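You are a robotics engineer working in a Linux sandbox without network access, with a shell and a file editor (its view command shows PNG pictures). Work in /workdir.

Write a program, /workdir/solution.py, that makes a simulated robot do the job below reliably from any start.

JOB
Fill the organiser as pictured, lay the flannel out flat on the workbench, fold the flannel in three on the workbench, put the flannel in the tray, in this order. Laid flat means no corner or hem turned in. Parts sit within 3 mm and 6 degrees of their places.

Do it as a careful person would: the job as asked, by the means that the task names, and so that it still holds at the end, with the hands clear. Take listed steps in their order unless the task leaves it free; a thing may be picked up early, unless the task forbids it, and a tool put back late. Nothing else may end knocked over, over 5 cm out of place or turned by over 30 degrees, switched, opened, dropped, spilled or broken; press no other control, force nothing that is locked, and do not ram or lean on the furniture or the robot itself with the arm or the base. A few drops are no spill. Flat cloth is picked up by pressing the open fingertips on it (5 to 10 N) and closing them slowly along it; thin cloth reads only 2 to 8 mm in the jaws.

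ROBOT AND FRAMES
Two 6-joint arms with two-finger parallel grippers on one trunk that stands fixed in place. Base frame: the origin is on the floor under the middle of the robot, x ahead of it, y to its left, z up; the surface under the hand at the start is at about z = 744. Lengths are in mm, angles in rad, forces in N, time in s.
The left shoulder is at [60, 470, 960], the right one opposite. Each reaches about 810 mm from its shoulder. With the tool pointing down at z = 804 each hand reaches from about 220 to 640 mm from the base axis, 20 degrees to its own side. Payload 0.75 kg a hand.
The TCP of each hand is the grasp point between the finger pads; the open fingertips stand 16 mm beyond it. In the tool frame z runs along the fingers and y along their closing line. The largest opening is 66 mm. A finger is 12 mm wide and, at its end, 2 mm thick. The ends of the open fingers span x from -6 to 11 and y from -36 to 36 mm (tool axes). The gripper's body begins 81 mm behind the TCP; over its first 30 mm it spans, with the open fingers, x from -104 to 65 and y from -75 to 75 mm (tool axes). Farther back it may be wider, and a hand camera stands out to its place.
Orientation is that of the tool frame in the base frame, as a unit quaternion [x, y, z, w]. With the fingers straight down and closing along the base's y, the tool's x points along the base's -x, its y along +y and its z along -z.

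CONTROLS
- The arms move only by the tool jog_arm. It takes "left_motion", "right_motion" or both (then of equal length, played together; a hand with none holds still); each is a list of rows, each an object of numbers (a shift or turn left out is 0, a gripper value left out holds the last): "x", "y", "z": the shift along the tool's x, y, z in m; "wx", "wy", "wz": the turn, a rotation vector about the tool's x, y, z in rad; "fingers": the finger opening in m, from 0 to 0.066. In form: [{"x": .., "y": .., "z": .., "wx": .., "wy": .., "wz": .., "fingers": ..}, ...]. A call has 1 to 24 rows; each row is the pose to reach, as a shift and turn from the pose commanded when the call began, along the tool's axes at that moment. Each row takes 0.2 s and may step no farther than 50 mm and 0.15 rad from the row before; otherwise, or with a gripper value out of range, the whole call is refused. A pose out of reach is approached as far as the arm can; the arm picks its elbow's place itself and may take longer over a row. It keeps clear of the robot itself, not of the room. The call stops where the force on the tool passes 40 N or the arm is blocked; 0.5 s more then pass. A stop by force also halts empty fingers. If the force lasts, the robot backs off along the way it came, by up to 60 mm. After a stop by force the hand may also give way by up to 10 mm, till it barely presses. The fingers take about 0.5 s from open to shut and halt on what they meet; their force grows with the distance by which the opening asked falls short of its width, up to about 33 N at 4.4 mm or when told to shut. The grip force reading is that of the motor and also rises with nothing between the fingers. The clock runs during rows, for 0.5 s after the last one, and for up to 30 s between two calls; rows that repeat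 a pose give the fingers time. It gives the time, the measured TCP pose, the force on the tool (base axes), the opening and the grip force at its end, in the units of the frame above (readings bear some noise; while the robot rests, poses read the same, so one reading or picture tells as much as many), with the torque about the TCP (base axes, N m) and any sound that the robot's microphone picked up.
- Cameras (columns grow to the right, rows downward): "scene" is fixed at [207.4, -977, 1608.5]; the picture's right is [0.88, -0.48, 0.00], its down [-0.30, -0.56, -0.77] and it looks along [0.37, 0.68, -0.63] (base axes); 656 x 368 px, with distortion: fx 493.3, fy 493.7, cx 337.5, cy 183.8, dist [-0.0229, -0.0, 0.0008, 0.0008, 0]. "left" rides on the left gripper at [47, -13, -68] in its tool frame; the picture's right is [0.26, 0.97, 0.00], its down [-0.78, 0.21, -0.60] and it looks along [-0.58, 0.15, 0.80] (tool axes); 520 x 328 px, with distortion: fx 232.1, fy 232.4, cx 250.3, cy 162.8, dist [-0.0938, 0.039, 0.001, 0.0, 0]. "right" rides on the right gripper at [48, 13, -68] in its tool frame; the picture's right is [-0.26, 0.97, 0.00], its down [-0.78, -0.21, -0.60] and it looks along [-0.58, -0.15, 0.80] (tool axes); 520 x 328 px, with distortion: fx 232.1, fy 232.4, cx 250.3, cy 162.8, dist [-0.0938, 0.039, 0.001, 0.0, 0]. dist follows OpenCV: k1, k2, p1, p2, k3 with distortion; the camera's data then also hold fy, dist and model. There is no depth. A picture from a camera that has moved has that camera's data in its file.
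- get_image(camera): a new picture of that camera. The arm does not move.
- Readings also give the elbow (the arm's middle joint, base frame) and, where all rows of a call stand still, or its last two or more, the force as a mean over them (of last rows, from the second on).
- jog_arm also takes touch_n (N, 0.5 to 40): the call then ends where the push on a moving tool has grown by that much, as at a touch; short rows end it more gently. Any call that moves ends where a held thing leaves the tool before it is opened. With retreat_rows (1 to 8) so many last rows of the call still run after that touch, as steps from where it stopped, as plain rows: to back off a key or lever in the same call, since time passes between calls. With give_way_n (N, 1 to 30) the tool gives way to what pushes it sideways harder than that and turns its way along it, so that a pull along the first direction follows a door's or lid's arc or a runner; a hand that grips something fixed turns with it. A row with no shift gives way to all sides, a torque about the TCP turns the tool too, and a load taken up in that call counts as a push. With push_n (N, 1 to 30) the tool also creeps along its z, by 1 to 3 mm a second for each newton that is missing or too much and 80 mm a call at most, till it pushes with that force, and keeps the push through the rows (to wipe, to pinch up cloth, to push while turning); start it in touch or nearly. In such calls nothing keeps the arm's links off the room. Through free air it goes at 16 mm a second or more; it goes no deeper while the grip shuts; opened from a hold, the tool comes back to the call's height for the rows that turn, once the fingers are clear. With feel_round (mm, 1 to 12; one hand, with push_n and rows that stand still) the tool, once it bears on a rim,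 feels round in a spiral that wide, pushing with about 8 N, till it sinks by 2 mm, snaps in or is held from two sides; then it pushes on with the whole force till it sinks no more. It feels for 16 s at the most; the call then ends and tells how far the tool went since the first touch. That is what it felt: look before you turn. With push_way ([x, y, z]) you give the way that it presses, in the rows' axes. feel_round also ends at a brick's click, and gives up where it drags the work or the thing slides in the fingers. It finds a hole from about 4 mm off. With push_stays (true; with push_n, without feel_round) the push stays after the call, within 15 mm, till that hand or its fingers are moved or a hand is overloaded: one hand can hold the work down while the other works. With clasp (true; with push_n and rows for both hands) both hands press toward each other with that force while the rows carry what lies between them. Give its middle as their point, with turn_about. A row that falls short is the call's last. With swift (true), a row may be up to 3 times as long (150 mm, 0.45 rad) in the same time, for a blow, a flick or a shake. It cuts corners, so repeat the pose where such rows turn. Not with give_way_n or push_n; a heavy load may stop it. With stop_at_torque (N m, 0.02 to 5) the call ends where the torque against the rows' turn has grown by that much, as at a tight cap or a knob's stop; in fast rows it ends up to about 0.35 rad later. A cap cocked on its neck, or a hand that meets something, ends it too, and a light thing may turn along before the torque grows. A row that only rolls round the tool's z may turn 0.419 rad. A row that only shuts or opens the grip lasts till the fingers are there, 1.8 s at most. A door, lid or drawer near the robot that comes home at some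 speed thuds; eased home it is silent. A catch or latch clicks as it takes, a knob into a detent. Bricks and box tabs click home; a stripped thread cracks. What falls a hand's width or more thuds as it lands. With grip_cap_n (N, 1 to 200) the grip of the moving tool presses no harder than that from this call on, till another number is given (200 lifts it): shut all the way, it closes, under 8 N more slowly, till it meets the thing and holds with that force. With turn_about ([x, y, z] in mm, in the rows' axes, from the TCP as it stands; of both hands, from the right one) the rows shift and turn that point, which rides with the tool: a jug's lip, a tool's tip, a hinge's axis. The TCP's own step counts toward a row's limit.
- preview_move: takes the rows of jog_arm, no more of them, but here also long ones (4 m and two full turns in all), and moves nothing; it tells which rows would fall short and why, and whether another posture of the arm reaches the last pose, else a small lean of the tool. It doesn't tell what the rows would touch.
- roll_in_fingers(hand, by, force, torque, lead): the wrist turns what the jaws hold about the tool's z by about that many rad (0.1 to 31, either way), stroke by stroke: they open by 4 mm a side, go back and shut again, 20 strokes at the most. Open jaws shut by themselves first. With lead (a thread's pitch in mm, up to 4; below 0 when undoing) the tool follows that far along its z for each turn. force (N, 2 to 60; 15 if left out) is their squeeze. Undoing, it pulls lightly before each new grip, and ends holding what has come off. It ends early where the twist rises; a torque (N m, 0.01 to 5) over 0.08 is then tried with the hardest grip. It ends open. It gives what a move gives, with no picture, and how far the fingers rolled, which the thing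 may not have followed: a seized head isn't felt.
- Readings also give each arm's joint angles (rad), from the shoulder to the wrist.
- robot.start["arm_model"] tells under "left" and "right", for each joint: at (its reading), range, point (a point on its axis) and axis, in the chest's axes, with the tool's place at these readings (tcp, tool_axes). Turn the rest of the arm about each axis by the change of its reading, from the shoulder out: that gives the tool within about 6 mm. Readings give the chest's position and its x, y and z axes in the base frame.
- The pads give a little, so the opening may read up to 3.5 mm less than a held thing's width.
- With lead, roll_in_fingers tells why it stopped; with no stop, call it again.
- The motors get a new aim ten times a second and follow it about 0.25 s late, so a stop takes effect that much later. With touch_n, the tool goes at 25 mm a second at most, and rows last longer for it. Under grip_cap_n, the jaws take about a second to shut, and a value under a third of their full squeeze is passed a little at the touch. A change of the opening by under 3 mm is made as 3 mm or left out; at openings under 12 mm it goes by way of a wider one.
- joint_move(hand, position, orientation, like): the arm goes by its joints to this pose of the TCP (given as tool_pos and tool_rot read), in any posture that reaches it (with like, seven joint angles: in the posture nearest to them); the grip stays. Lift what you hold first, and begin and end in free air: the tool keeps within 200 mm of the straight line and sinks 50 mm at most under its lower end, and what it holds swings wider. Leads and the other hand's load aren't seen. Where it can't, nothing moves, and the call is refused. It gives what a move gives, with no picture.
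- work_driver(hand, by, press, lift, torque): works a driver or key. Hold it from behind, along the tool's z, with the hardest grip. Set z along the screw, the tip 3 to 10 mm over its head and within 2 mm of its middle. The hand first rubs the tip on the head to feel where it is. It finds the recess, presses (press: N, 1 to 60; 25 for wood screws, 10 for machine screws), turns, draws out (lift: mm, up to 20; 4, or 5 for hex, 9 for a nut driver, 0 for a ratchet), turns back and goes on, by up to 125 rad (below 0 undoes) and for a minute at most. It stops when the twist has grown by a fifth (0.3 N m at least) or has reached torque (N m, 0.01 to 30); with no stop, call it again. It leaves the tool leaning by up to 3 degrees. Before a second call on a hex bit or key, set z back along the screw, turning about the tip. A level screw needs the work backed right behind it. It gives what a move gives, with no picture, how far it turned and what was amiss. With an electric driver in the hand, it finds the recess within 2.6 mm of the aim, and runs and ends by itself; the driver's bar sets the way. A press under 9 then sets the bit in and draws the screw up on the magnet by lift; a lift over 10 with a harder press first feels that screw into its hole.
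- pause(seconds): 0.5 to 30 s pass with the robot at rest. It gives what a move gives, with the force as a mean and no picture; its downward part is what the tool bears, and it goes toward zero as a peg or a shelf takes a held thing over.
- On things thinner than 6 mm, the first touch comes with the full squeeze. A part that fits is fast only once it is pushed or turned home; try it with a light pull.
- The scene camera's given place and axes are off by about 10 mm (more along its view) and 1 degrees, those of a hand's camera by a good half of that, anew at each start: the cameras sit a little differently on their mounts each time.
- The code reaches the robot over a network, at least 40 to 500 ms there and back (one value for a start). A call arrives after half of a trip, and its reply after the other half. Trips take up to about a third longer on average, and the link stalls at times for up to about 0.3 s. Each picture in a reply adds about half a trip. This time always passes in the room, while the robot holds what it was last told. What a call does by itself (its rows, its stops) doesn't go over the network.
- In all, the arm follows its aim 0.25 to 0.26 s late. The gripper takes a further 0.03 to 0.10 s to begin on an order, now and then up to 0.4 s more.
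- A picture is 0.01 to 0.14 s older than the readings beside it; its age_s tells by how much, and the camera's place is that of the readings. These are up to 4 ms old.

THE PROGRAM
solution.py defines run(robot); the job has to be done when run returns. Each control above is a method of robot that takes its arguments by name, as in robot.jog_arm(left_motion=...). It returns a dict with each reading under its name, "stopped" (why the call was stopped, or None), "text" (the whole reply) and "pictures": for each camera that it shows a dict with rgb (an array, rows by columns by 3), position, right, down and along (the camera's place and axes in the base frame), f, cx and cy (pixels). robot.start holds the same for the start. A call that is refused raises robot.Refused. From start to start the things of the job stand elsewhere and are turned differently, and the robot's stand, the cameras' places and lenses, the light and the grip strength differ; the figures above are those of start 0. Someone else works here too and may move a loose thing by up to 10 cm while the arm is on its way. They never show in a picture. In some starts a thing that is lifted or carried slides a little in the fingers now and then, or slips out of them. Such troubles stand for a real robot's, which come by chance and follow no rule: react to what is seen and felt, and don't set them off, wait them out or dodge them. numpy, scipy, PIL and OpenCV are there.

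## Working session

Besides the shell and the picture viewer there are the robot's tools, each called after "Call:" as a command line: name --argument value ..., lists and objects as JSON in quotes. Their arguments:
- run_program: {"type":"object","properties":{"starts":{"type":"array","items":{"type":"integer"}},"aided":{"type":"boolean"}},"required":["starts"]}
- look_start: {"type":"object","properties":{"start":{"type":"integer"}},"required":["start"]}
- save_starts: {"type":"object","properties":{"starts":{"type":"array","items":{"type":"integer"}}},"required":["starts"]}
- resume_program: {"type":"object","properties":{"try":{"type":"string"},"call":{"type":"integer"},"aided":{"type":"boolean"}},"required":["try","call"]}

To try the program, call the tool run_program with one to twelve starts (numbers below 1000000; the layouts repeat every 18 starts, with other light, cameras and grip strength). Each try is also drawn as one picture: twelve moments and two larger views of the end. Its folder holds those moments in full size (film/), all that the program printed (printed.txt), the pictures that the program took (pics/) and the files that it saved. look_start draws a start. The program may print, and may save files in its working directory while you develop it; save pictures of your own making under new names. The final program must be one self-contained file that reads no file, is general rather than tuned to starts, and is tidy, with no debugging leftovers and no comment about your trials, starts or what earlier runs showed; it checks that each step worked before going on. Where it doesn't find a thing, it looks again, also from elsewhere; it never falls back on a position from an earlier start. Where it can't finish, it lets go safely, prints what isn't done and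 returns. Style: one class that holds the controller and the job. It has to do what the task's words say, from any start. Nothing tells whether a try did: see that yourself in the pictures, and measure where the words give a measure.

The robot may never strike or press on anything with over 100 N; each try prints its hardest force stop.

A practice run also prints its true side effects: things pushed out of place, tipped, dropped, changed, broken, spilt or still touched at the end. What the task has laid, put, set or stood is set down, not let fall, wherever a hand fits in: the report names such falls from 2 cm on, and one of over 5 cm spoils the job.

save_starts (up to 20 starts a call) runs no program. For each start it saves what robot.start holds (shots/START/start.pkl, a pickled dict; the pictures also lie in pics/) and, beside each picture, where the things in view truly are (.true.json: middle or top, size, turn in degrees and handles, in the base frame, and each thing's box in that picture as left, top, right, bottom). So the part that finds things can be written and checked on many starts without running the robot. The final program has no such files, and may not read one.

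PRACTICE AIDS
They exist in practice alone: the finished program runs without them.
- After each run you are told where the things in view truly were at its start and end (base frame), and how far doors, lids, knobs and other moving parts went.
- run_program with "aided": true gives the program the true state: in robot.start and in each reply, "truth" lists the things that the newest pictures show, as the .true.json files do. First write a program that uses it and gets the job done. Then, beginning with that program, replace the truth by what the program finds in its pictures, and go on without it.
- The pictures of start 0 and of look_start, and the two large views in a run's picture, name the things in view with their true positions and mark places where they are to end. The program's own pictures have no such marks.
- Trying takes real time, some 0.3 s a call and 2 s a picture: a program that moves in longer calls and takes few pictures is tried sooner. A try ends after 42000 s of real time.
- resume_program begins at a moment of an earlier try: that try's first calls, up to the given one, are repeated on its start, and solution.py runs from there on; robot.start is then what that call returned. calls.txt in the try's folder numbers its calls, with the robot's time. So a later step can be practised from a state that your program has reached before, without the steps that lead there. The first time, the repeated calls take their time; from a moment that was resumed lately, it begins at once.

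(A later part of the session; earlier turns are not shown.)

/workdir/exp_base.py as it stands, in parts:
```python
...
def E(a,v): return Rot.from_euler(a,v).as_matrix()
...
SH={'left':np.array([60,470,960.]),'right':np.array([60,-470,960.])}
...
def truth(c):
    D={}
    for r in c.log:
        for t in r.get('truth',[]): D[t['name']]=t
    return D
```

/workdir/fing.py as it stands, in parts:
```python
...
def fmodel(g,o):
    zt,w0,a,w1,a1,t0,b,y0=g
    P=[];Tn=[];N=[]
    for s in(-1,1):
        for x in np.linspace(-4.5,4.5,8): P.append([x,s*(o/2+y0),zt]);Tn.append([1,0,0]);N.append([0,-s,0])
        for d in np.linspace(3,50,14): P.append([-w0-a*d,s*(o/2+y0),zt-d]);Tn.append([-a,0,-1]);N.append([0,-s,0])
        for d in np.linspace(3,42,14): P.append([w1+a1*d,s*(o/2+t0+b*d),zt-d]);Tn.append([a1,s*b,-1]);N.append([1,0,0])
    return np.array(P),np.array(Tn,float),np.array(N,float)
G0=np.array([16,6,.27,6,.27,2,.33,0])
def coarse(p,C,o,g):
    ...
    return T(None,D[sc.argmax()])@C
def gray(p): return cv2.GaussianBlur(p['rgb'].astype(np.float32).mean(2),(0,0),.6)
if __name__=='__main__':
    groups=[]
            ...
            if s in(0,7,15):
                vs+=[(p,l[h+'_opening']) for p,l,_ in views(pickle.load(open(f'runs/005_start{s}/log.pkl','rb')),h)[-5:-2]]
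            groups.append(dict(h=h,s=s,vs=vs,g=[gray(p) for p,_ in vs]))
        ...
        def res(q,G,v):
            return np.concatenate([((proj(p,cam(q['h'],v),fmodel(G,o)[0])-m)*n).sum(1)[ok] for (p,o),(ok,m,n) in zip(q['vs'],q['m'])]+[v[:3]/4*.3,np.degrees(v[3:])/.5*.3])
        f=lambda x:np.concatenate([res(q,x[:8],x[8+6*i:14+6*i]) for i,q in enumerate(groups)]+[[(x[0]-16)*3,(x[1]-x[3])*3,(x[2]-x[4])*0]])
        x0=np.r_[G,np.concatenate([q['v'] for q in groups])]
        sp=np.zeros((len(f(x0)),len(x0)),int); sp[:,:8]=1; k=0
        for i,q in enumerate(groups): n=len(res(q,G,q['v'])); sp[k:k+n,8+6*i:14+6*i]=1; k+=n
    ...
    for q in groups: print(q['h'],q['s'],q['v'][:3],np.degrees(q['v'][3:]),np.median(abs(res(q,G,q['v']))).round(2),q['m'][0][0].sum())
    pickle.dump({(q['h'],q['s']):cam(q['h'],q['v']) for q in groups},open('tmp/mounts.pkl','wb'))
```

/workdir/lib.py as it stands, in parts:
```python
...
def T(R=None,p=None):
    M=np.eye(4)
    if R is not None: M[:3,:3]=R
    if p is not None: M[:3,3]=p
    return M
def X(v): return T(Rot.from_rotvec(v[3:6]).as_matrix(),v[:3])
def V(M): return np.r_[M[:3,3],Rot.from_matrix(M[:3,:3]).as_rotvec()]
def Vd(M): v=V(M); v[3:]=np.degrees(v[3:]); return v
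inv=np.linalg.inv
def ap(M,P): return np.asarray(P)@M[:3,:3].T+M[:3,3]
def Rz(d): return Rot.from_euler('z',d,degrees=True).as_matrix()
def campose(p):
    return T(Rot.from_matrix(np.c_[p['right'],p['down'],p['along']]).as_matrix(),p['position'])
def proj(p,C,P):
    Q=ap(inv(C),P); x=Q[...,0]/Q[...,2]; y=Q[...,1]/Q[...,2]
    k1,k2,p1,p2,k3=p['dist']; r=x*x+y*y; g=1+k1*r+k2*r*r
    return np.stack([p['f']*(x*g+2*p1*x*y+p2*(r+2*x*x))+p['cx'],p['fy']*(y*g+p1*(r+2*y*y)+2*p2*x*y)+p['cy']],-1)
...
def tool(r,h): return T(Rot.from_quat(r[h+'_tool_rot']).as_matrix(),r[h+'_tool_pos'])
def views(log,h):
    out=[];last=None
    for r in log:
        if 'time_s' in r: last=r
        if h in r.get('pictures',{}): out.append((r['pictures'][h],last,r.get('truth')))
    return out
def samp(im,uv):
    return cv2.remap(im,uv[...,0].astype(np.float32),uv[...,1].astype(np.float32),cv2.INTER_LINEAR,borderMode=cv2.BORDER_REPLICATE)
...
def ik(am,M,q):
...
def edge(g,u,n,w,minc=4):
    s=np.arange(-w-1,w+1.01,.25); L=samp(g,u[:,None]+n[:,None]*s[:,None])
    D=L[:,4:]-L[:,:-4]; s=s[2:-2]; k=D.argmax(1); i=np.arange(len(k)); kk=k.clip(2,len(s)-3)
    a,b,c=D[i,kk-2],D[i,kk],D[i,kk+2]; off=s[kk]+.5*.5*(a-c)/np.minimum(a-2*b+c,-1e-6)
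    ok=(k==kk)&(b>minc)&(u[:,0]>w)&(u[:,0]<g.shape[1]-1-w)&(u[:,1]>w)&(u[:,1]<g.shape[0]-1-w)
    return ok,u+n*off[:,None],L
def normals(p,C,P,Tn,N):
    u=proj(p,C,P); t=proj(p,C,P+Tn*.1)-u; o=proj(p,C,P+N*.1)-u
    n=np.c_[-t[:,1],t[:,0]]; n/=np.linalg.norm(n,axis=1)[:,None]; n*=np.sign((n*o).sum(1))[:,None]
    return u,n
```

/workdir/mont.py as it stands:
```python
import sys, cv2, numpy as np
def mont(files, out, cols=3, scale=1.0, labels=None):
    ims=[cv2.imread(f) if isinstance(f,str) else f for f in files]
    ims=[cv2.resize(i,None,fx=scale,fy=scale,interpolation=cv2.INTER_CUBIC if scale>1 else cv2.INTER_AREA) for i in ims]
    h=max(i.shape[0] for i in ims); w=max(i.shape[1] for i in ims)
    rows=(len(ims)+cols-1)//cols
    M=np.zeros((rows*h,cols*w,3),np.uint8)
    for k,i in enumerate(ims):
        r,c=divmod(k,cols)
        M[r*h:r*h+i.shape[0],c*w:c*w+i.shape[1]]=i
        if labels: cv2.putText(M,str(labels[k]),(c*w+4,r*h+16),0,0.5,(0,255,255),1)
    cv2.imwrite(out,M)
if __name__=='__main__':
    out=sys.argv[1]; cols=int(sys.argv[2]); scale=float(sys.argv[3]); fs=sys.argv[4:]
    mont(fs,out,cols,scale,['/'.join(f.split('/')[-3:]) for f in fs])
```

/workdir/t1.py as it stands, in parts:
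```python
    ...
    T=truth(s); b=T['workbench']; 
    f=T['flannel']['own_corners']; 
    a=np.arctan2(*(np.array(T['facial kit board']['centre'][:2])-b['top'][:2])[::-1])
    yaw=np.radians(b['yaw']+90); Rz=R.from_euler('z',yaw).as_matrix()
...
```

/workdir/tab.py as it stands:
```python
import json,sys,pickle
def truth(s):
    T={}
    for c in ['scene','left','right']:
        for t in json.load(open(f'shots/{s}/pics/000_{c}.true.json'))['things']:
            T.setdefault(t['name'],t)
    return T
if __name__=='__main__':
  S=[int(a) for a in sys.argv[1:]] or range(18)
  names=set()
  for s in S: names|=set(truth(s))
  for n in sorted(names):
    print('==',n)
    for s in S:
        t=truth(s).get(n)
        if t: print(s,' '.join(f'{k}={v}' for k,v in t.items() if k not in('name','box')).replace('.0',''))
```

```bash
cd /workdir; cat > pnp.py <<'E'
from lib import *
from tab import truth
from fing import gray
import sys
HOLES=np.array([[-30,-66,17.15],[-30,0,23.75],[-30,66,25.6],[30,-66,14.1],[30,0,17.7],[30,66,19.55]])
def omodel():
    P=[];N=[]
    for i,(x,y,r) in enumerate(HOLES):
        if i==4:
            for n in ([1,0],[0,1],[-1,0],[0,-1]):
                for t in np.linspace(-.8,.8,8):
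                    P.append([x+r*(n[0]-t*n[1]),y+r*(n[1]+t*n[0]),0]);N.append(n+[0])
        else:
            for a in np.arange(32)*np.pi/16:
                P.append([x+r*np.cos(a),y+r*np.sin(a),0]);N.append([np.cos(a),np.sin(a),0])
    N=np.array(N,float); return np.array(P),np.cross([0,0,1],N),N
def trueorg(s):
    D=truth(s); b=np.array(D['facial kit board']['centre']); f=np.mean(D['flannel']['own_corners']+D['flannel']['corners'],0)
    return b,np.degrees(np.arctan2(*(b-f)[1::-1])),D['facial kit board']['yaw']+90
off=np.mean([trueorg(s)[1]-trueorg(s)[2] for s in range(18)])
def org(s):
    b,a,_=trueorg(s%18); R=Rz(a-off); return T(R,b+R@[95,0,30])
if __name__=='__main__':
  out={}
  mounts=pickle.load(open('tmp/mounts.pkl','rb'))
  for s in(0,7,15):
    log=pickle.load(open(f'runs/005_start{s}/log.pkl','rb')); O=org(s); P,Tn,N=omodel(); P=ap(O,P); Tn=Tn@O[:3,:3].T; N=N@O[:3,:3].T
    for h in('left','right'):
      for i,(p,l,_) in enumerate(views(log,h)):
        C=tool(l,h)@mounts[h,s]; g=gray(p)
        if (ap(inv(C),P)[:,2]<60).any(): continue
        u,n=normals(p,C,P,Tn,N)
        if ((u>0)&(u<[520,328])).all(1).mean()<.4: continue
        gl=np.log(cv2.GaussianBlur(g,(0,0),1.5)+15); rgb=p['rgb'].astype(np.float32)+10; wood=(np.log(rgb[...,0]/rgb[...,2])>.3).astype(np.float32)*(g>50)
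        r=np.radians(np.arange(-9,9.1,.75)); D=np.stack(np.meshgrid(r,r,r[::3]),-1).reshape(-1,3); Rs=Rot.from_rotvec(D).as_matrix()
        best=-1
        for sc_ in(-.06,-.03,0,.03,.06):
            C1=T(None,(O[:3,3]-C[:3,3])*sc_)@C
            U=proj(p,np.eye(4),ap(inv(C1),P)@Rs); ins=((U>0)&(U<[520,328])).all(-1)
            sc=(np.clip(samp(gl,U+n*2.5)-samp(gl,U-n*2.5),-.3,.3)*samp(wood,U+n*3)*samp(wood,U-n*3)*ins).sum(1)
            if sc.max()>best: best=sc.max(); Cb=C1@T(Rs[sc.argmax()])
        C=Cb
        for w in(6,4,3,2,2):
            u,n=normals(p,C,P,Tn,N); ok,m,L=edge(g,u,n,w); ok&=(samp(wood,(u+n*3)[None])[0]>.9)&(samp(wood,(u-n*3)[None])[0]>.9)
            f=lambda v: np.r_[((proj(p,C@X(v),P)-m)*n).sum(1)[ok],v[:3]/20,v[3:]*5]
            r=least_squares(f,np.zeros(6),loss='cauchy',f_scale=w/4); C=C@X(r.x)
        e=np.median(abs(r.fun))
        if ok.sum()>70 and e<.25: out[s,h,i]=dict(C=C,H=r.jac.T@r.jac/.25**2,l=l,p=p)
        print(s,h,i,ok.sum(),e.round(2),Vd(inv(tool(l,h))@C@inv(mounts[h,s])) if (s,h,i) in out else '',file=sys.stderr if i%6 else sys.stdout)
  pickle.dump(out,open('tmp/pnp.pkl','wb')); print(len(out))
E
python3 pnp.py 2>tmp/err.txt; tail -3 tmp/err.txt
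cat > kin.py <<'E'
from lib import *
import exp_base as B
from pnp import org
np.set_printoptions(precision=2)
D=pickle.load(open('tmp/pnp.pkl','rb'))
def qread(l,h):
    return (B.ik(h,tool(l,h))+np.array(l[h+'_joint angles'])[J]*([-1,1,1,-1,1,-1] if h=='left' else 1))/2
def frames(h,q,L=np.zeros(6)):
    F=[T(B.E('z',q[0]),B.SH[h])]; F.append(F[-1]@T(B.E('y',q[1]))); F.append(F[-1]@T(B.E('y',q[2]),[59.5,0,300+L[0]])); F.append(F[-1]@T(B.E('z',q[3]),[0,0,300+L[1]])); F.append(F[-1]@T(B.E('y',q[4]))); F.append(F[-1]@T(B.E('z',q[5]),[0,0,199.7])); return F
AX=[2,1,1,2,1,2]
def torque(h,q):
    F=frames(h,q); ms=[(1,.8,[20,0,200]),(2,.8,[0,0,170]),(5,.9,[0,0,-110])]
    return np.array([sum(np.cross(ap(F[k],c)-F[j][:3,3],[0,0,-m*9.81e-3])@F[j][:3,AX[j]] for k,m,c in ms if k>=j) for j in range(6)])
if __name__=='__main__':
 for s in(0,7,15):
  h='left'; K=[k for k in D if k[:2]==(s,h)]; O=org(s)
  log=pickle.load(open(f'runs/005_start{s}/log.pkl','rb')); allq=[qread(l,h) for _,l,_ in views(log,h)]
  Q={k:allq[k[2]] for k in K}; TQ={k:torque(h,Q[k]) for k in K}; DIR={k:np.tanh((allq[k[2]]-allq[max(k[2]-1,0)])/.02) for k in K}
  W={k:np.linalg.cholesky(inv(inv(D[k]['H'])+np.diag([.5,.5,.5,.002,.002,.002])**2)).T for k in K}
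  N=inv(tool(D[K[0]]['l'],h))@campose(D[K[0]]['p'])
  blocks=dict(off=[3]*6,mp=[5]*3,mr=[.6]*3,org=[.5,.5,.3,.1],sag=[1]*6,sgn=[1]*6,dir=[1]*6,L=[5,5],base=[5,5,5,1,1])
  for use in (['sag'],['sgn'],['dir'],['L'],['base'],['sag','sgn','dir'],['sag','sgn','dir','L','base']):
    use=['off','mp','mr','org']+use
    def un(x):
        o={};i=0
        for b in blocks:
            n=len(blocks[b])
            if b in use: o[b]=x[i:i+n]*blocks[b]; i+=n
            else: o[b]=np.zeros(n)
        return o
    def err(x):
        o=un(x); E=[]
        dO=O@T(Rz(o['org'][3]),o['org'][:3])@inv(O); S=T(None,B.SH[h]); dB=S@X(np.r_[o['base'][:3],np.radians(o['base'][3:]),0])@inv(S)
        for k in K:
            q=Q[k]+np.radians(o['off']+o['sag']*TQ[k]+o['sgn']*np.tanh(TQ[k]/.05)+o['dir']*DIR[k])
            E.append(V(inv(dO@D[k]['C'])@dB@frames(h,q,o['L'])[-1]@T(Rot.from_rotvec(np.radians(o['mr'])).as_matrix()@N[:3,:3],N[:3,3]+o['mp'])))
        return np.array(E)
    f=lambda x:np.r_[np.concatenate([W[k]@e for k,e in zip(K,err(x))]),x]
    r=least_squares(f,np.zeros(sum(len(blocks[b]) for b in use)),loss='soft_l1',max_nfev=6); E=err(r.x); E[:,3:]*=57.3
    print(s,len(K),use[4:],round(r.cost),np.median(abs(E),0)*1.48)
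    if len(use)>5: print('    ',un(r.x))
E
python3 kin.py | sed 's/array//g; s/  */ /g'
```

```text
0 left 0 46 0.08 
0 left 6 132 0.08 [ 2.11 -1.59  2.94 -2.3   0.45  3.17]
0 left 12 168 0.08 [ 2.   -0.5   3.66 -2.83  0.25  2.6 ]
0 left 18 155 0.1 [ 2.83 -1.2   2.77 -1.93 -0.85  3.25]
0 left 24 171 0.11 [ 2.27 -0.1   4.43 -0.98 -1.3   2.07]
0 left 30 166 0.1 [ 0.88  0.7   4.45 -0.68 -0.9   2.45]
0 left 36 38 0.1 
0 left 42 61 0.09 
0 left 48 90 0.09 [ 3.26  0.63  4.49 -2.27  0.57  2.4 ]
0 left 54 65 0.1 
0 right 6 82 0.11 [ 4.68 -0.33 -1.21  0.34 -3.22  3.96]
0 right 12 134 0.13 [ 10.45   3.45 -11.21   4.78  -1.68   4.79]
0 right 18 51 0.05 
0 right 24 127 0.1 [-0.74  5.41  0.13 -1.11 -1.12  5.23]
7 left 0 78 0.11 [ 5.7   6.41  1.24 -3.05  1.57 -0.11]
7 left 6 132 0.11 [ 3.15 -7.35  8.97 -0.23  1.28 -0.18]
7 left 12 188 0.13 [ 3.04 -2.06  0.41 -2.01  1.61 -0.29]
7 left 18 109 0.11 [ 0.36  2.86  4.48 -4.25  1.48 -0.83]
7 left 24 170 0.12 [ 1.01 -0.17  0.72 -4.6   1.21 -0.31]
7 left 30 180 0.15 [ 1.74 -0.38  2.6  -4.65  0.38 -0.76]
7 left 36 104 0.11 [ 3.68 -0.68  1.49 -4.09  1.54 -0.72]
7 left 42 181 0.13 [ 2.95 -0.71  0.18 -1.8   1.94 -0.36]
7 left 48 110 0.12 [ 0.96 -2.19  2.21 -0.96  0.3  -0.64]
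7 left 54 79 0.12 [ 0.94  1.24 -0.4  -3.15 -1.78 -0.44]
7 right 0 14 0.3 
7 right 12 43 0.35 
7 right 18 82 0.13 [-3.68 12.75  1.03  4.03 -0.02 -5.45]
7 right 24 85 0.07 [ 3.7   7.63  6.56  4.06 -1.1  -5.2 ]
15 left 0 68 0.2 
15 left 6 192 0.14 [ 4.16 -0.97  1.02  0.45 -3.5   2.15]
15 left 12 162 0.18 [-2.17  0.06 -0.64  0.62 -3.05 -0.59]
15 left 18 190 0.15 [ 1.87 -2.11 -1.64  0.76  1.26  0.18]
15 left 24 148 0.2 [-3.03  2.89  4.58 -3.98 -0.11 -0.01]
15 left 30 192 0.16 [ 6.39 -3.62 -2.73 -2.58  1.3   0.11]
15 left 36 73 0.17 [ 4.26  3.33 -5.26 -2.44  1.99  1.42]
15 left 42 169 0.18 [ 3.75  1.85 -2.41  0.26  1.83  1.2 ]
15 left 48 116 0.1 [ 5.81 -0.93  0.64  2.2  -2.61  1.79]
15 right 12 42 0.42 
15 right 18 132 0.15 [3.31 2.02 0.4  1.47 0.02 2.06]
15 right 24 160 0.17 [3.76 1.62 0.57 2.4  0.03 2.09]
172
15 right 21 138 0.13 [ 4.19 -1.32  0.76  2.44  0.07  2.26]
15 right 22 156 0.14 [4.06 2.6  1.38 2.18 0.13 2.18]
15 right 23 162 0.12 [5.46 1.24 1.51 2.46 0.11 2.19]
0 48 ['sag'] 338 [2.55 1.9 0.94 0.54 0.29 0.21]
0 48 ['sgn'] 330 [2.09 2.21 1.31 0.33 0.32 0.25]
0 48 ['dir'] 233 [0.93 0.98 1.95 0.55 0.15 0.12]
0 48 ['L'] 193 [0.86 0.69 1.64 0.49 0.14 0.1 ]
0 48 ['base'] 227 [0.85 1.03 2.03 0.5 0.14 0.1 ]
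0 48 ['sag', 'sgn', 'dir'] 340 [2.66 1.83 0.82 0.53 0.34 0.24]
 {'off': ([-0.49, -0.24, -0.03, 1.42, -0.1 , 2. ]), 'mp': ([-0.14, 1.1 , -0.25]), 'mr': ([-0.05, -0.05, 0.07]), 'org': ([ 0. , -0.01, -0. , 0. ]), 'sag': ([ 0. , -0. , -0. , 0.01, 0.01, 0. ]), 'sgn': ([-0. , -0.03, -0. , 0.06, 0.05, -0. ]), 'dir': ([ 0.04, 0.06, -0.01, -0.07, -0.01, 0.01]), 'L': ([0., 0.]), 'base': ([0., 0., 0., 0., 0.])}
0 48 ['sag', 'sgn', 'dir', 'L', 'base'] 333 [2.76 1.65 0.84 0.53 0.3 0.22]
 {'off': ([-0.53, -0.21, -0.05, 1.38, -0.13, 1.98]), 'mp': ([-0.15, 1.09, -0.23]), 'mr': ([-0.05, -0.05, 0.07]), 'org': ([ 0. , -0.01, -0. , 0. ]), 'sag': ([-0. , 0. , -0.01, 0.01, 0.01, 0. ]), 'sgn': ([ 0. , -0.02, -0.01, 0.06, 0.05, 0. ]), 'dir': ([ 0.04, 0.06, -0. , -0.07, -0.02, 0.01]), 'L': ([ 0.02, -0.21]), 'base': ([-0.06, 0.5 , 0.04, 0.04, -0.03])}
7 48 ['sag'] 162 [2.18 1.18 0.68 0.2 0.25 0.11]
7 48 ['sgn'] 294 [4.18 1.52 0.94 0.23 0.29 0.12]
7 48 ['dir'] 299 [4.45 1.72 0.73 0.2 0.27 0.13]
7 48 ['L'] 245 [4.1 1.02 0.71 0.18 0.21 0.08]
7 48 ['base'] 261 [4.25 1.11 0.74 0.17 0.2 0.09]
7 48 ['sag', 'sgn', 'dir'] 155 [2.03 1.13 0.58 0.25 0.3 0.11]
 {'off': ([ 0.48, 1.04, -0.46, -1.02, 1.98, 1.37]), 'mp': ([-1.27, -5.9 , -1.47]), 'mr': ([ 0.29, -0.09, 0.13]), 'org': ([-0.02, 0. , -0. , -0. ]), 'sag': ([-0. , -0.06, -0.19, -0.01, 0.03, -0. ]), 'sgn': ([-0. , 0.12, -0.05, -0.1 , 0.11, -0. ]), 'dir': ([-0.01, -0.04, -0.01, -0.04, -0.01, -0.04]), 'L': ([0., 0.]), 'base': ([0., 0., 0., 0., 0.])}
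7 48 ['sag', 'sgn', 'dir', 'L', 'base'] 435 [5.48 1.12 1.75 0.31 0.17 0.19]
 {'off': ([ 0.38, 0.42, -0.11, -1.09, 1.66, 1.4 ]), 'mp': ([-1.01, -2.91, -0.95]), 'mr': ([ 0.15, -0.06, 0.09]), 'org': ([-0.01, 0. , -0. , -0. ]), 'sag': ([ 0. , -0.01, -0.06, -0. , 0.01, 0. ]), 'sgn': ([ 0. , 0.05, -0.01, -0.06, 0.06, 0. ]), 'dir': ([ 0. , -0.05, -0.04, -0.03, -0.01, -0.02]), 'L': ([1.08, 0.84]), 'base': ([ 0.91, -0.09, 0.68, -0.07, 0.04])}
15 46 ['sag'] 727 [5.96 2.58 2.23 0.66 0.44 0.49]
15 46 ['sgn'] 343 [2.18 2.36 1.68 0.31 0.32 0.29]
15 46 ['dir'] 334 [2.53 2.12 1.37 0.27 0.3 0.19]
15 46 ['L'] 354 [2.57 2.61 1.56 0.25 0.26 0.19]
15 46 ['base'] 320 [2.21 2.39 1.7 0.21 0.31 0.18]
15 46 ['sag', 'sgn', 'dir'] 720 [4.98 2.29 2.23 0.73 0.4 0.5 ]
 {'off': ([ 0.64, 0.17, 0.16, -2.17, 0.43, 1.7 ]), 'mp': ([0.83, 0.82, 0.41]), 'mr': ([-0.06, 0.07, 0.06]), 'org': ([-0. , -0.01, 0. , 0. ]), 'sag': ([-0. , 0.04, 0.05, -0.03, -0.01, -0. ]), 'sgn': ([ 0. , 0.02, 0.02, -0.09, -0.06, -0. ]), 'dir': ([-0.09, -0.03, -0. , 0.05, 0.02, 0.03]), 'L': ([0., 0.]), 'base': ([0., 0., 0., 0., 0.])}
15 46 ['sag', 'sgn', 'dir', 'L', 'base'] 690 [5.04 2.83 2.04 0.59 0.35 0.49]
 {'off': ([ 0.56, 0.16, 0.16, -2.1 , 0.42, 1.64]), 'mp': ([0.82, 0.8 , 0.4 ]), 'mr': ([-0.06, 0.07, 0.05]), 'org': ([-0. , -0.01, 0. , 0. ]), 'sag': ([ 0. , 0.03, 0.05, -0.03, -0.01, 0. ]), 'sgn': ([ 0. , 0.02, 0.02, -0.09, -0.06, 0. ]), 'dir': ([-0.08, -0.04, -0.01, 0.04, 0.02, 0.02]), 'L': ([-0.2 , 0.01]), 'base': ([ 0.24, 0.67, -0.14, -0.17, 0.07])}
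```

```bash
cd /workdir; cat >> lib.py <<'E'
def gn(f,x,n=4,c=2.,eps=1e-4):
    x=np.array(x,float)
    for it in range(n):
        r=f(x); Jm=np.array([(f(x+eps*e)-r)/eps for e in np.eye(len(x))]).T; W=1/np.sqrt(1+(r/c)**2) if it else np.ones(len(r))
        x=x-np.linalg.solve(Jm.T@(Jm*W[:,None]),Jm.T@(r*W))
    r=f(x); return x,(c*c*(np.sqrt(1+(r/c)**2)-1)).sum()
E
sed -i "s/r=least_squares(f,np.zeros(sum(len(blocks\[b\]) for b in use)),loss='soft_l1',max_nfev=6); E=err(r.x)/x,cost=gn(f,np.zeros(sum(len(blocks[b]) for b in use))); E=err(x)/; s/round(r.cost)/round(cost)/; s/un(r.x)/{k:v for k,v in un(x).items() if k in use}/" kin.py; python3 kin.py | sed 's/array//g; s/  */ /g'
```

```text
0 48 ['sag'] 41 [0.68 0.56 0.44 0.13 0.11 0.05]
0 48 ['sgn'] 43 [0.75 0.55 0.41 0.15 0.12 0.06]
0 48 ['dir'] 42 [0.69 0.52 0.44 0.14 0.12 0.06]
0 48 ['L'] 44 [0.7 0.56 0.43 0.15 0.12 0.07]
0 48 ['base'] 41 [0.58 0.56 0.4 0.16 0.11 0.05]
0 48 ['sag', 'sgn', 'dir'] 39 [0.62 0.57 0.45 0.14 0.12 0.06]
 {'off': ([-0.41, 0. , 0.57, 1.14, -0.73, 2.42]), 'mp': ([ 1.1 , 2.92, -2.75]), 'mr': ([-0.19, -0.41, 0.05]), 'org': ([ 0.77, 0.02, 0.02, -0.09]), 'sag': ([ 0. , -0.01, -0.07, -0.24, -0.12, 0. ]), 'sgn': ([0. , 0. , 0.06, 0.01, 0.01, 0. ]), 'dir': ([-0.01, 0.02, 0.02, 0.02, 0. , -0. ])}
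0 48 ['sag', 'sgn', 'dir', 'L', 'base'] 37 [0.56 0.55 0.42 0.16 0.12 0.06]
 {'off': ([-0.31, -0.01, 0.47, 1.11, -0.73, 2.43]), 'mp': ([ 1.08, 2.94, -2.63]), 'mr': ([-0.18, -0.41, 0.05]), 'org': ([ 0.01, 0.01, -0. , -0. ]), 'sag': ([ 0. , -0.01, -0.05, -0.29, -0.13, 0. ]), 'sgn': ([ 0. , -0. , 0.05, 0.01, 0.02, 0. ]), 'dir': ([-0.01, 0.02, 0.02, 0.02, -0. , -0. ]), 'L': ([-0.23, 0.36]), 'base': ([-1.46, -0.58, 0.44, 0.06, 0.01])}
7 48 ['sag'] 118 [0.8 0.69 0.49 0.15 0.15 0.07]
7 48 ['sgn'] 118 [0.78 0.68 0.47 0.15 0.15 0.07]
7 48 ['dir'] 117 [0.81 0.71 0.4 0.15 0.15 0.06]
7 48 ['L'] 116 [0.76 0.83 0.48 0.16 0.14 0.07]
7 48 ['base'] 101 [0.61 0.69 0.4 0.15 0.15 0.07]
7 48 ['sag', 'sgn', 'dir'] 116 [0.81 0.69 0.4 0.15 0.15 0.06]
 {'off': ([ 0.4 , 0.05, -0.04, -1.02, 1.76, 1.23]), 'mp': ([-0.98, -6.73, -1.6 ]), 'mr': ([ 0.34, -0.17, 0.12]), 'org': ([-4.46, -0.02, 0.06, 0.07]), 'sag': ([ 0. , 0. , -0.04, -0.03, 0.16, 0. ]), 'sgn': ([ 0. , 0.01, -0. , 0.02, -0.02, 0. ]), 'dir': ([ 0. , -0. , 0.01, -0. , 0.03, -0.02])}
7 48 ['sag', 'sgn', 'dir', 'L', 'base'] 97 [0.62 0.69 0.35 0.15 0.12 0.07]
 {'off': ([ 0.32, -0.54, 0.35, -0.96, 1.82, 1.21]), 'mp': ([-0.86, -6.76, -2.22]), 'mr': ([ 0.34, -0.19, 0.12]), 'org': ([-0.05, -0. , 0. , 0. ]), 'sag': ([ 0. , 0.03, -0.12, -0.2 , 0.12, 0. ]), 'sgn': ([ 0. , -0.06, 0.04, 0.01, -0.02, 0. ]), 'dir': ([ 0.01, -0.01, 0. , 0. , 0.02, -0.02]), 'L': ([-0.3 , 0.04]), 'base': ([ 5.41, 0.47, -1.05, -0.04, 0.3 ])}
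15 46 ['sag'] 124 [1.16 0.84 0.58 0.22 0.2 0.09]
15 46 ['sgn'] 125 [1.14 0.87 0.53 0.21 0.21 0.07]
15 46 ['dir'] 127 [1.12 0.79 0.53 0.21 0.23 0.1 ]
15 46 ['L'] 122 [1.21 0.79 0.54 0.21 0.23 0.09]
15 46 ['base'] 95 [1.09 0.66 0.48 0.15 0.22 0.08]
15 46 ['sag', 'sgn', 'dir'] 122 [1.17 0.78 0.53 0.21 0.2 0.07]
 {'off': ([ 1. , -0.35, 0.58, -2.73, 1.27, 2.07]), 'mp': ([3.47, 2.93, 8.88]), 'mr': ([-0.43, 0.27, 0.03]), 'org': ([-4.83, -0.02, 0.02, 0.16]), 'sag': ([ 0. , 0.02, -0.12, 0.18, 0.05, 0. ]), 'sgn': ([ 0. , -0.04, 0.06, -0.03, -0.05, 0. ]), 'dir': ([ 0.01, -0.02, 0.01, 0.01, 0.01, 0. ])}
15 46 ['sag', 'sgn', 'dir', 'L', 'base'] 87 [1. 0.64 0.44 0.14 0.17 0.09]
 {'off': ([ 0.8 , -0.9 , 0.5 , -2.59, 1.33, 2.01]), 'mp': ([3.46, 2.87, 8.76]), 'mr': ([-0.46, 0.22, 0.03]), 'org': ([-0.05, -0.01, 0. , 0.01]), 'sag': ([ 0. , 0.03, -0.08, -0.25, -0.16, 0. ]), 'sgn': ([ 0. , -0.1 , 0.06, -0.02, -0.03, 0. ]), 'dir': ([ 0.01, -0.02, 0. , 0.01, 0.01, -0. ]), 'L': ([0.66, 0.36]), 'base': ([ 5.11, 1.54, -1.21, -0.07, 0.5 ])}
```

```bash
cd /workdir; python3 - <<'E'
s=open('fing.py').read()
s=s.replace("zt,w0,a,w1,a1,t0,b,y0=g","zt,w0,a,w1,a1,t0,b,y0,c,y1,k=g; o=o*(1+k)")
s=s.replace("P.append([-w0-a*d,s*(o/2+y0),zt-d]);Tn.append([-a,0,-1])","P.append([-w0-a*d,s*(o/2+y1+c*d),zt-d]);Tn.append([-a,s*c,-1])")
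s=s.replace("G0=np.array([16,6,.27,6,.27,2,.33,0])","G0=np.array([16,6,.25,6,.25,2,.28,0,0.03,0,0])")
s=s.replace("x[:8]","x[:11]").replace("8+6*i:14+6*i","11+6*i:17+6*i").replace("sp[:,:8]","sp[:,:11]")
s=s.replace("+[v[:3]/4*.3,np.degrees(v[3:])/.5*.3])","+prior(q,v))")
s=s.replace("def gray(p)","""KN={0:[1.1,2.9,-2.7,-.19,-.41,.05],7:[-.9,-6.7,-2.1,.34,-.18,.12],15:[3.5,2.9,8.8,-.45,.25,.03]}
def prior(q,v):
    if q['h']=='left' and q['s'] in KN:
        k=np.array(KN[q['s']]); d=np.degrees(v[5])-k[5]
        return [(v[:3]-k[:3]-(Rz(d)-np.eye(3))@[47,-13,0])/.3,(np.degrees(v[3:])-k[3:])/[.06,.06,.4]]
    return [v[:3]/4,np.degrees(v[3:])/.4]
def gray(p)""")
s=s.replace("(x[0]-16)*3,(x[1]-x[3])*3,(x[2]-x[4])*0","(x[0]-16)*.3,(x[1]-x[3])*.3,(x[2]-x[4])*1")
open('fing.py','w').write(s)
E
python3 fing.py | tail -39 | cut -c1-150
```

```text
[16.4404, 1.8696, 0.3535, 8.0422, 0.2028, 2.0407, 0.4315, 0.0188, 0.097, -0.0301, 0.0105] 0.13114801347743857
[16.6599, 1.9361, 0.3554, 7.9401, 0.2027, 2.0719, 0.433, -0.0074, 0.0981, -0.0543, 0.013] 0.12577385603169686
[16.6913, 1.9507, 0.3549, 7.9161, 0.2032, 2.1066, 0.4313, -0.0097, 0.0977, -0.0559, 0.0135] 0.12570529005262573
left 0 [ 1.06  2.97 -2.65] [-0.25 -0.38  0.01] 0.17 69
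left 1 [ 3.61 -0.89 -3.59] [-0.05  0.07  0.22] 0.11 70
left 2 [-3.73 -0.36  0.82] [-0.1  -0.31 -0.16] 0.11 70
left 3 [-2.    0.28 -3.48] [-0.56 -0.34  0.21] 0.14 66
left 4 [ 3.47 -1.25 -7.13] [-0.44 -0.18 -0.74] 0.14 70
left 5 [ 6.56 -2.84  2.26] [ 0.04 -0.09 -0.11] 0.11 69
left 6 [-4.04  0.16  4.8 ] [-0.59  0.06 -0.4 ] 0.14 67
left 7 [-0.73 -6.34 -2.18] [ 0.32 -0.19  0.49] 0.1 69
left 8 [ 7.2  -1.06 -6.56] [-0.52 -0.99 -0.06] 0.13 71
left 9 [ 3.42 10.24  0.71] [-0.52  0.45 -0.17] 0.14 67
left 10 [-4.04 -2.03  5.68] [ 0.01 -0.04 -0.09] 0.11 69
left 11 [5.21 0.4  4.59] [ 0.09  0.21 -0.01] 0.12 69
left 12 [-7.97 -2.83  4.34] [ 0.09 -0.28  0.08] 0.12 70
left 13 [-4.46  2.87 -3.37] [ 0.2  -0.   -0.49] 0.11 68
left 14 [-0.13 -1.61  5.02] [-0.3  -0.03 -0.21] 0.12 69
left 15 [3.45 2.96 9.53] [-0.47  0.29  0.06] 0.15 67
left 16 [10.98 -0.39 -5.52] [-0.07 -0.51  0.01] 0.1 71
left 17 [ 9.68 -0.16  1.88] [-0.62  0.47 -0.82] 0.12 69
right 0 [-4.85 -0.72 -4.98] [ 0.55  0.02 -0.07] 0.13 70
right 1 [-7.43 -4.67  3.17] [-0.2  -0.29 -0.  ] 0.13 67
right 2 [ 4.61  1.32 -2.16] [0.22 0.16 0.29] 0.13 71
right 3 [ 2.12 -0.77 -2.74] [0.34 0.03 0.06] 0.12 68
right 4 [-1.45  0.52 -4.64] [-0.04  0.26  0.26] 0.11 71
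right 5 [-2.21  0.45 -0.66] [ 0.39 -0.    0.23] 0.1 71
right 6 [-1.24  2.44 -1.07] [ 0.12 -0.17 -0.1 ] 0.1 69
right 7 [ 1.67  4.54 -8.66] [ 0.31 -0.42 -0.38] 0.11 68
right 8 [  3.72  -3.89 -15.42] [-0.28 -0.12  0.69] 0.15 68
right 9 [-8.15 -4.5  11.95] [-0.07 -0.25  0.15] 0.13 64
right 10 [-4.72  2.16  4.1 ] [-0.08 -0.35 -0.3 ] 0.16 70
right 11 [ 1.3   0.12 -2.17] [-0.03 -0.37 -0.25] 0.12 68
right 12 [-8.93  3.53  4.24] [ 0.38 -0.09 -0.04] 0.11 68
right 13 [ 3.71  3.39 -5.45] [-0.05  0.01  0.2 ] 0.13 70
right 14 [-1.38 -1.91  4.19] [-0.17 -0.73  0.73] 0.1 69
right 15 [ 4.4   2.17 -4.02] [-0.04  0.15  0.52] 0.13 70
right 16 [ 3.38 -0.89 -3.41] [0.07 0.61 0.44] 0.15 71
right 17 [ 1.94  1.02 -6.96] [-0.   -0.1  -0.32] 0.11 70
```

```bash
cd /workdir
cat > t3.py <<'E'
from lib import *
import exp_base as B
from kin import qread,torque
for h in('left','right'):
  for s in(0,7,15):
    log=[r for r in pickle.load(open(f'runs/005_start{s}/log.pkl','rb')) if 'cmd' in r]
    Cm=np.array([B.ik(h,r['cmd'][h]) for r in log]); Q=np.array([qread(r,h) for r in log]); TQ=np.array([torque(h,q) for q in Q])
    o=f'{h} {s} '
    for j in range(6):
        k=np.where(abs(np.diff(Cm[:,j]))>.05)[0]+1; sg=np.sign(Cm[k,j]-Cm[k-1,j]); e=(Q-Cm)[k,j]*1e3
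        A=np.c_[-sg,TQ[k,j],-sg*abs(TQ[k,j])] if j in(1,2) else np.c_[-sg,TQ[k,j],sg*0+1] if j in (3,4) else np.c_[-sg,sg*0+1]
        x=np.linalg.lstsq(A,e,rcond=None)[0]; o+=f'{x}~{(A@x-e).std():.1f} '
    print(o)
  print(TQ.mean(0),TQ.std(0))
E
python3 t3.py
```

```text
left 0 [0.48 2.78]~3.3 [10.42  1.09  0.14]~3.3 [16.1   0.42 -2.73]~4.0 [  3.52  -6.15 -12.88]~5.0 [3.69 2.96 0.67]~3.6 [3.99 6.06]~5.3 
left 7 [0.34 2.85]~5.1 [4.75 1.51 1.12]~6.4 [19.18 -0.13 -3.66]~11.3 [ 3.7  -8.19 -9.05]~3.5 [ 3.14 -3.8   0.48]~7.7 [2.93 5.02]~4.5 
left 15 [-0.48  1.86]~3.1 [8.75 1.18 0.44]~5.0 [15.3   1.4  -2.36]~9.5 [  3.76  -7.12 -12.17]~3.1 [ 2.63 12.02 -0.88]~6.0 [1.67 4.98]~4.1 
[ 0.    5.81  3.78  0.05 -0.09  0.  ] [0.   1.99 0.2  0.15 0.11 0.  ]
right 0 [-0.97 -0.96]~3.3 [16.8   1.34 -0.78]~7.2 [102.35  -0.91 -25.79]~14.4 [ 3.68 -2.34  5.39]~7.1 [ 2.59 13.94  0.92]~4.1 [ 0.34 -1.99]~5.8 
right 7 [-1.78 -2.26]~2.8 [4.38 0.93 1.21]~3.6 [-7.06  0.45  3.76]~8.6 [  3.77 -17.73   6.21]~4.5 [ 4.6  11.18  0.16]~6.3 [ 3.54 -3.65]~4.1 Traceback (most recent call last):
  File "/workdir/t3.py", line 7, in <module>
    Cm=np.array([B.ik(h,r['cmd'][h]) for r in log]); Q=np.array([qread(r,h) for r in log]); TQ=np.array([torque(h,q) for q in Q])
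                                                                 ~~~~~^^^^^
  File "/workdir/kin.py", line 7, in qread
    return (B.ik(h,tool(l,h))+np.array(l[h+'_joint angles'])[J]*([-1,1,1,-1,1,-1] if h=='left' else 1))/2
            ~~~~~~~~~~~~~~~~~^~~~~~~~~~~~~~~~~~~~~~~~~~~~~~~~~~~~~~~~~~~~~~~~~~~~~~~~~~~~~~~~~~~~~~~~~
TypeError: unsupported operand type(s) for +: 'NoneType' and 'float'
```

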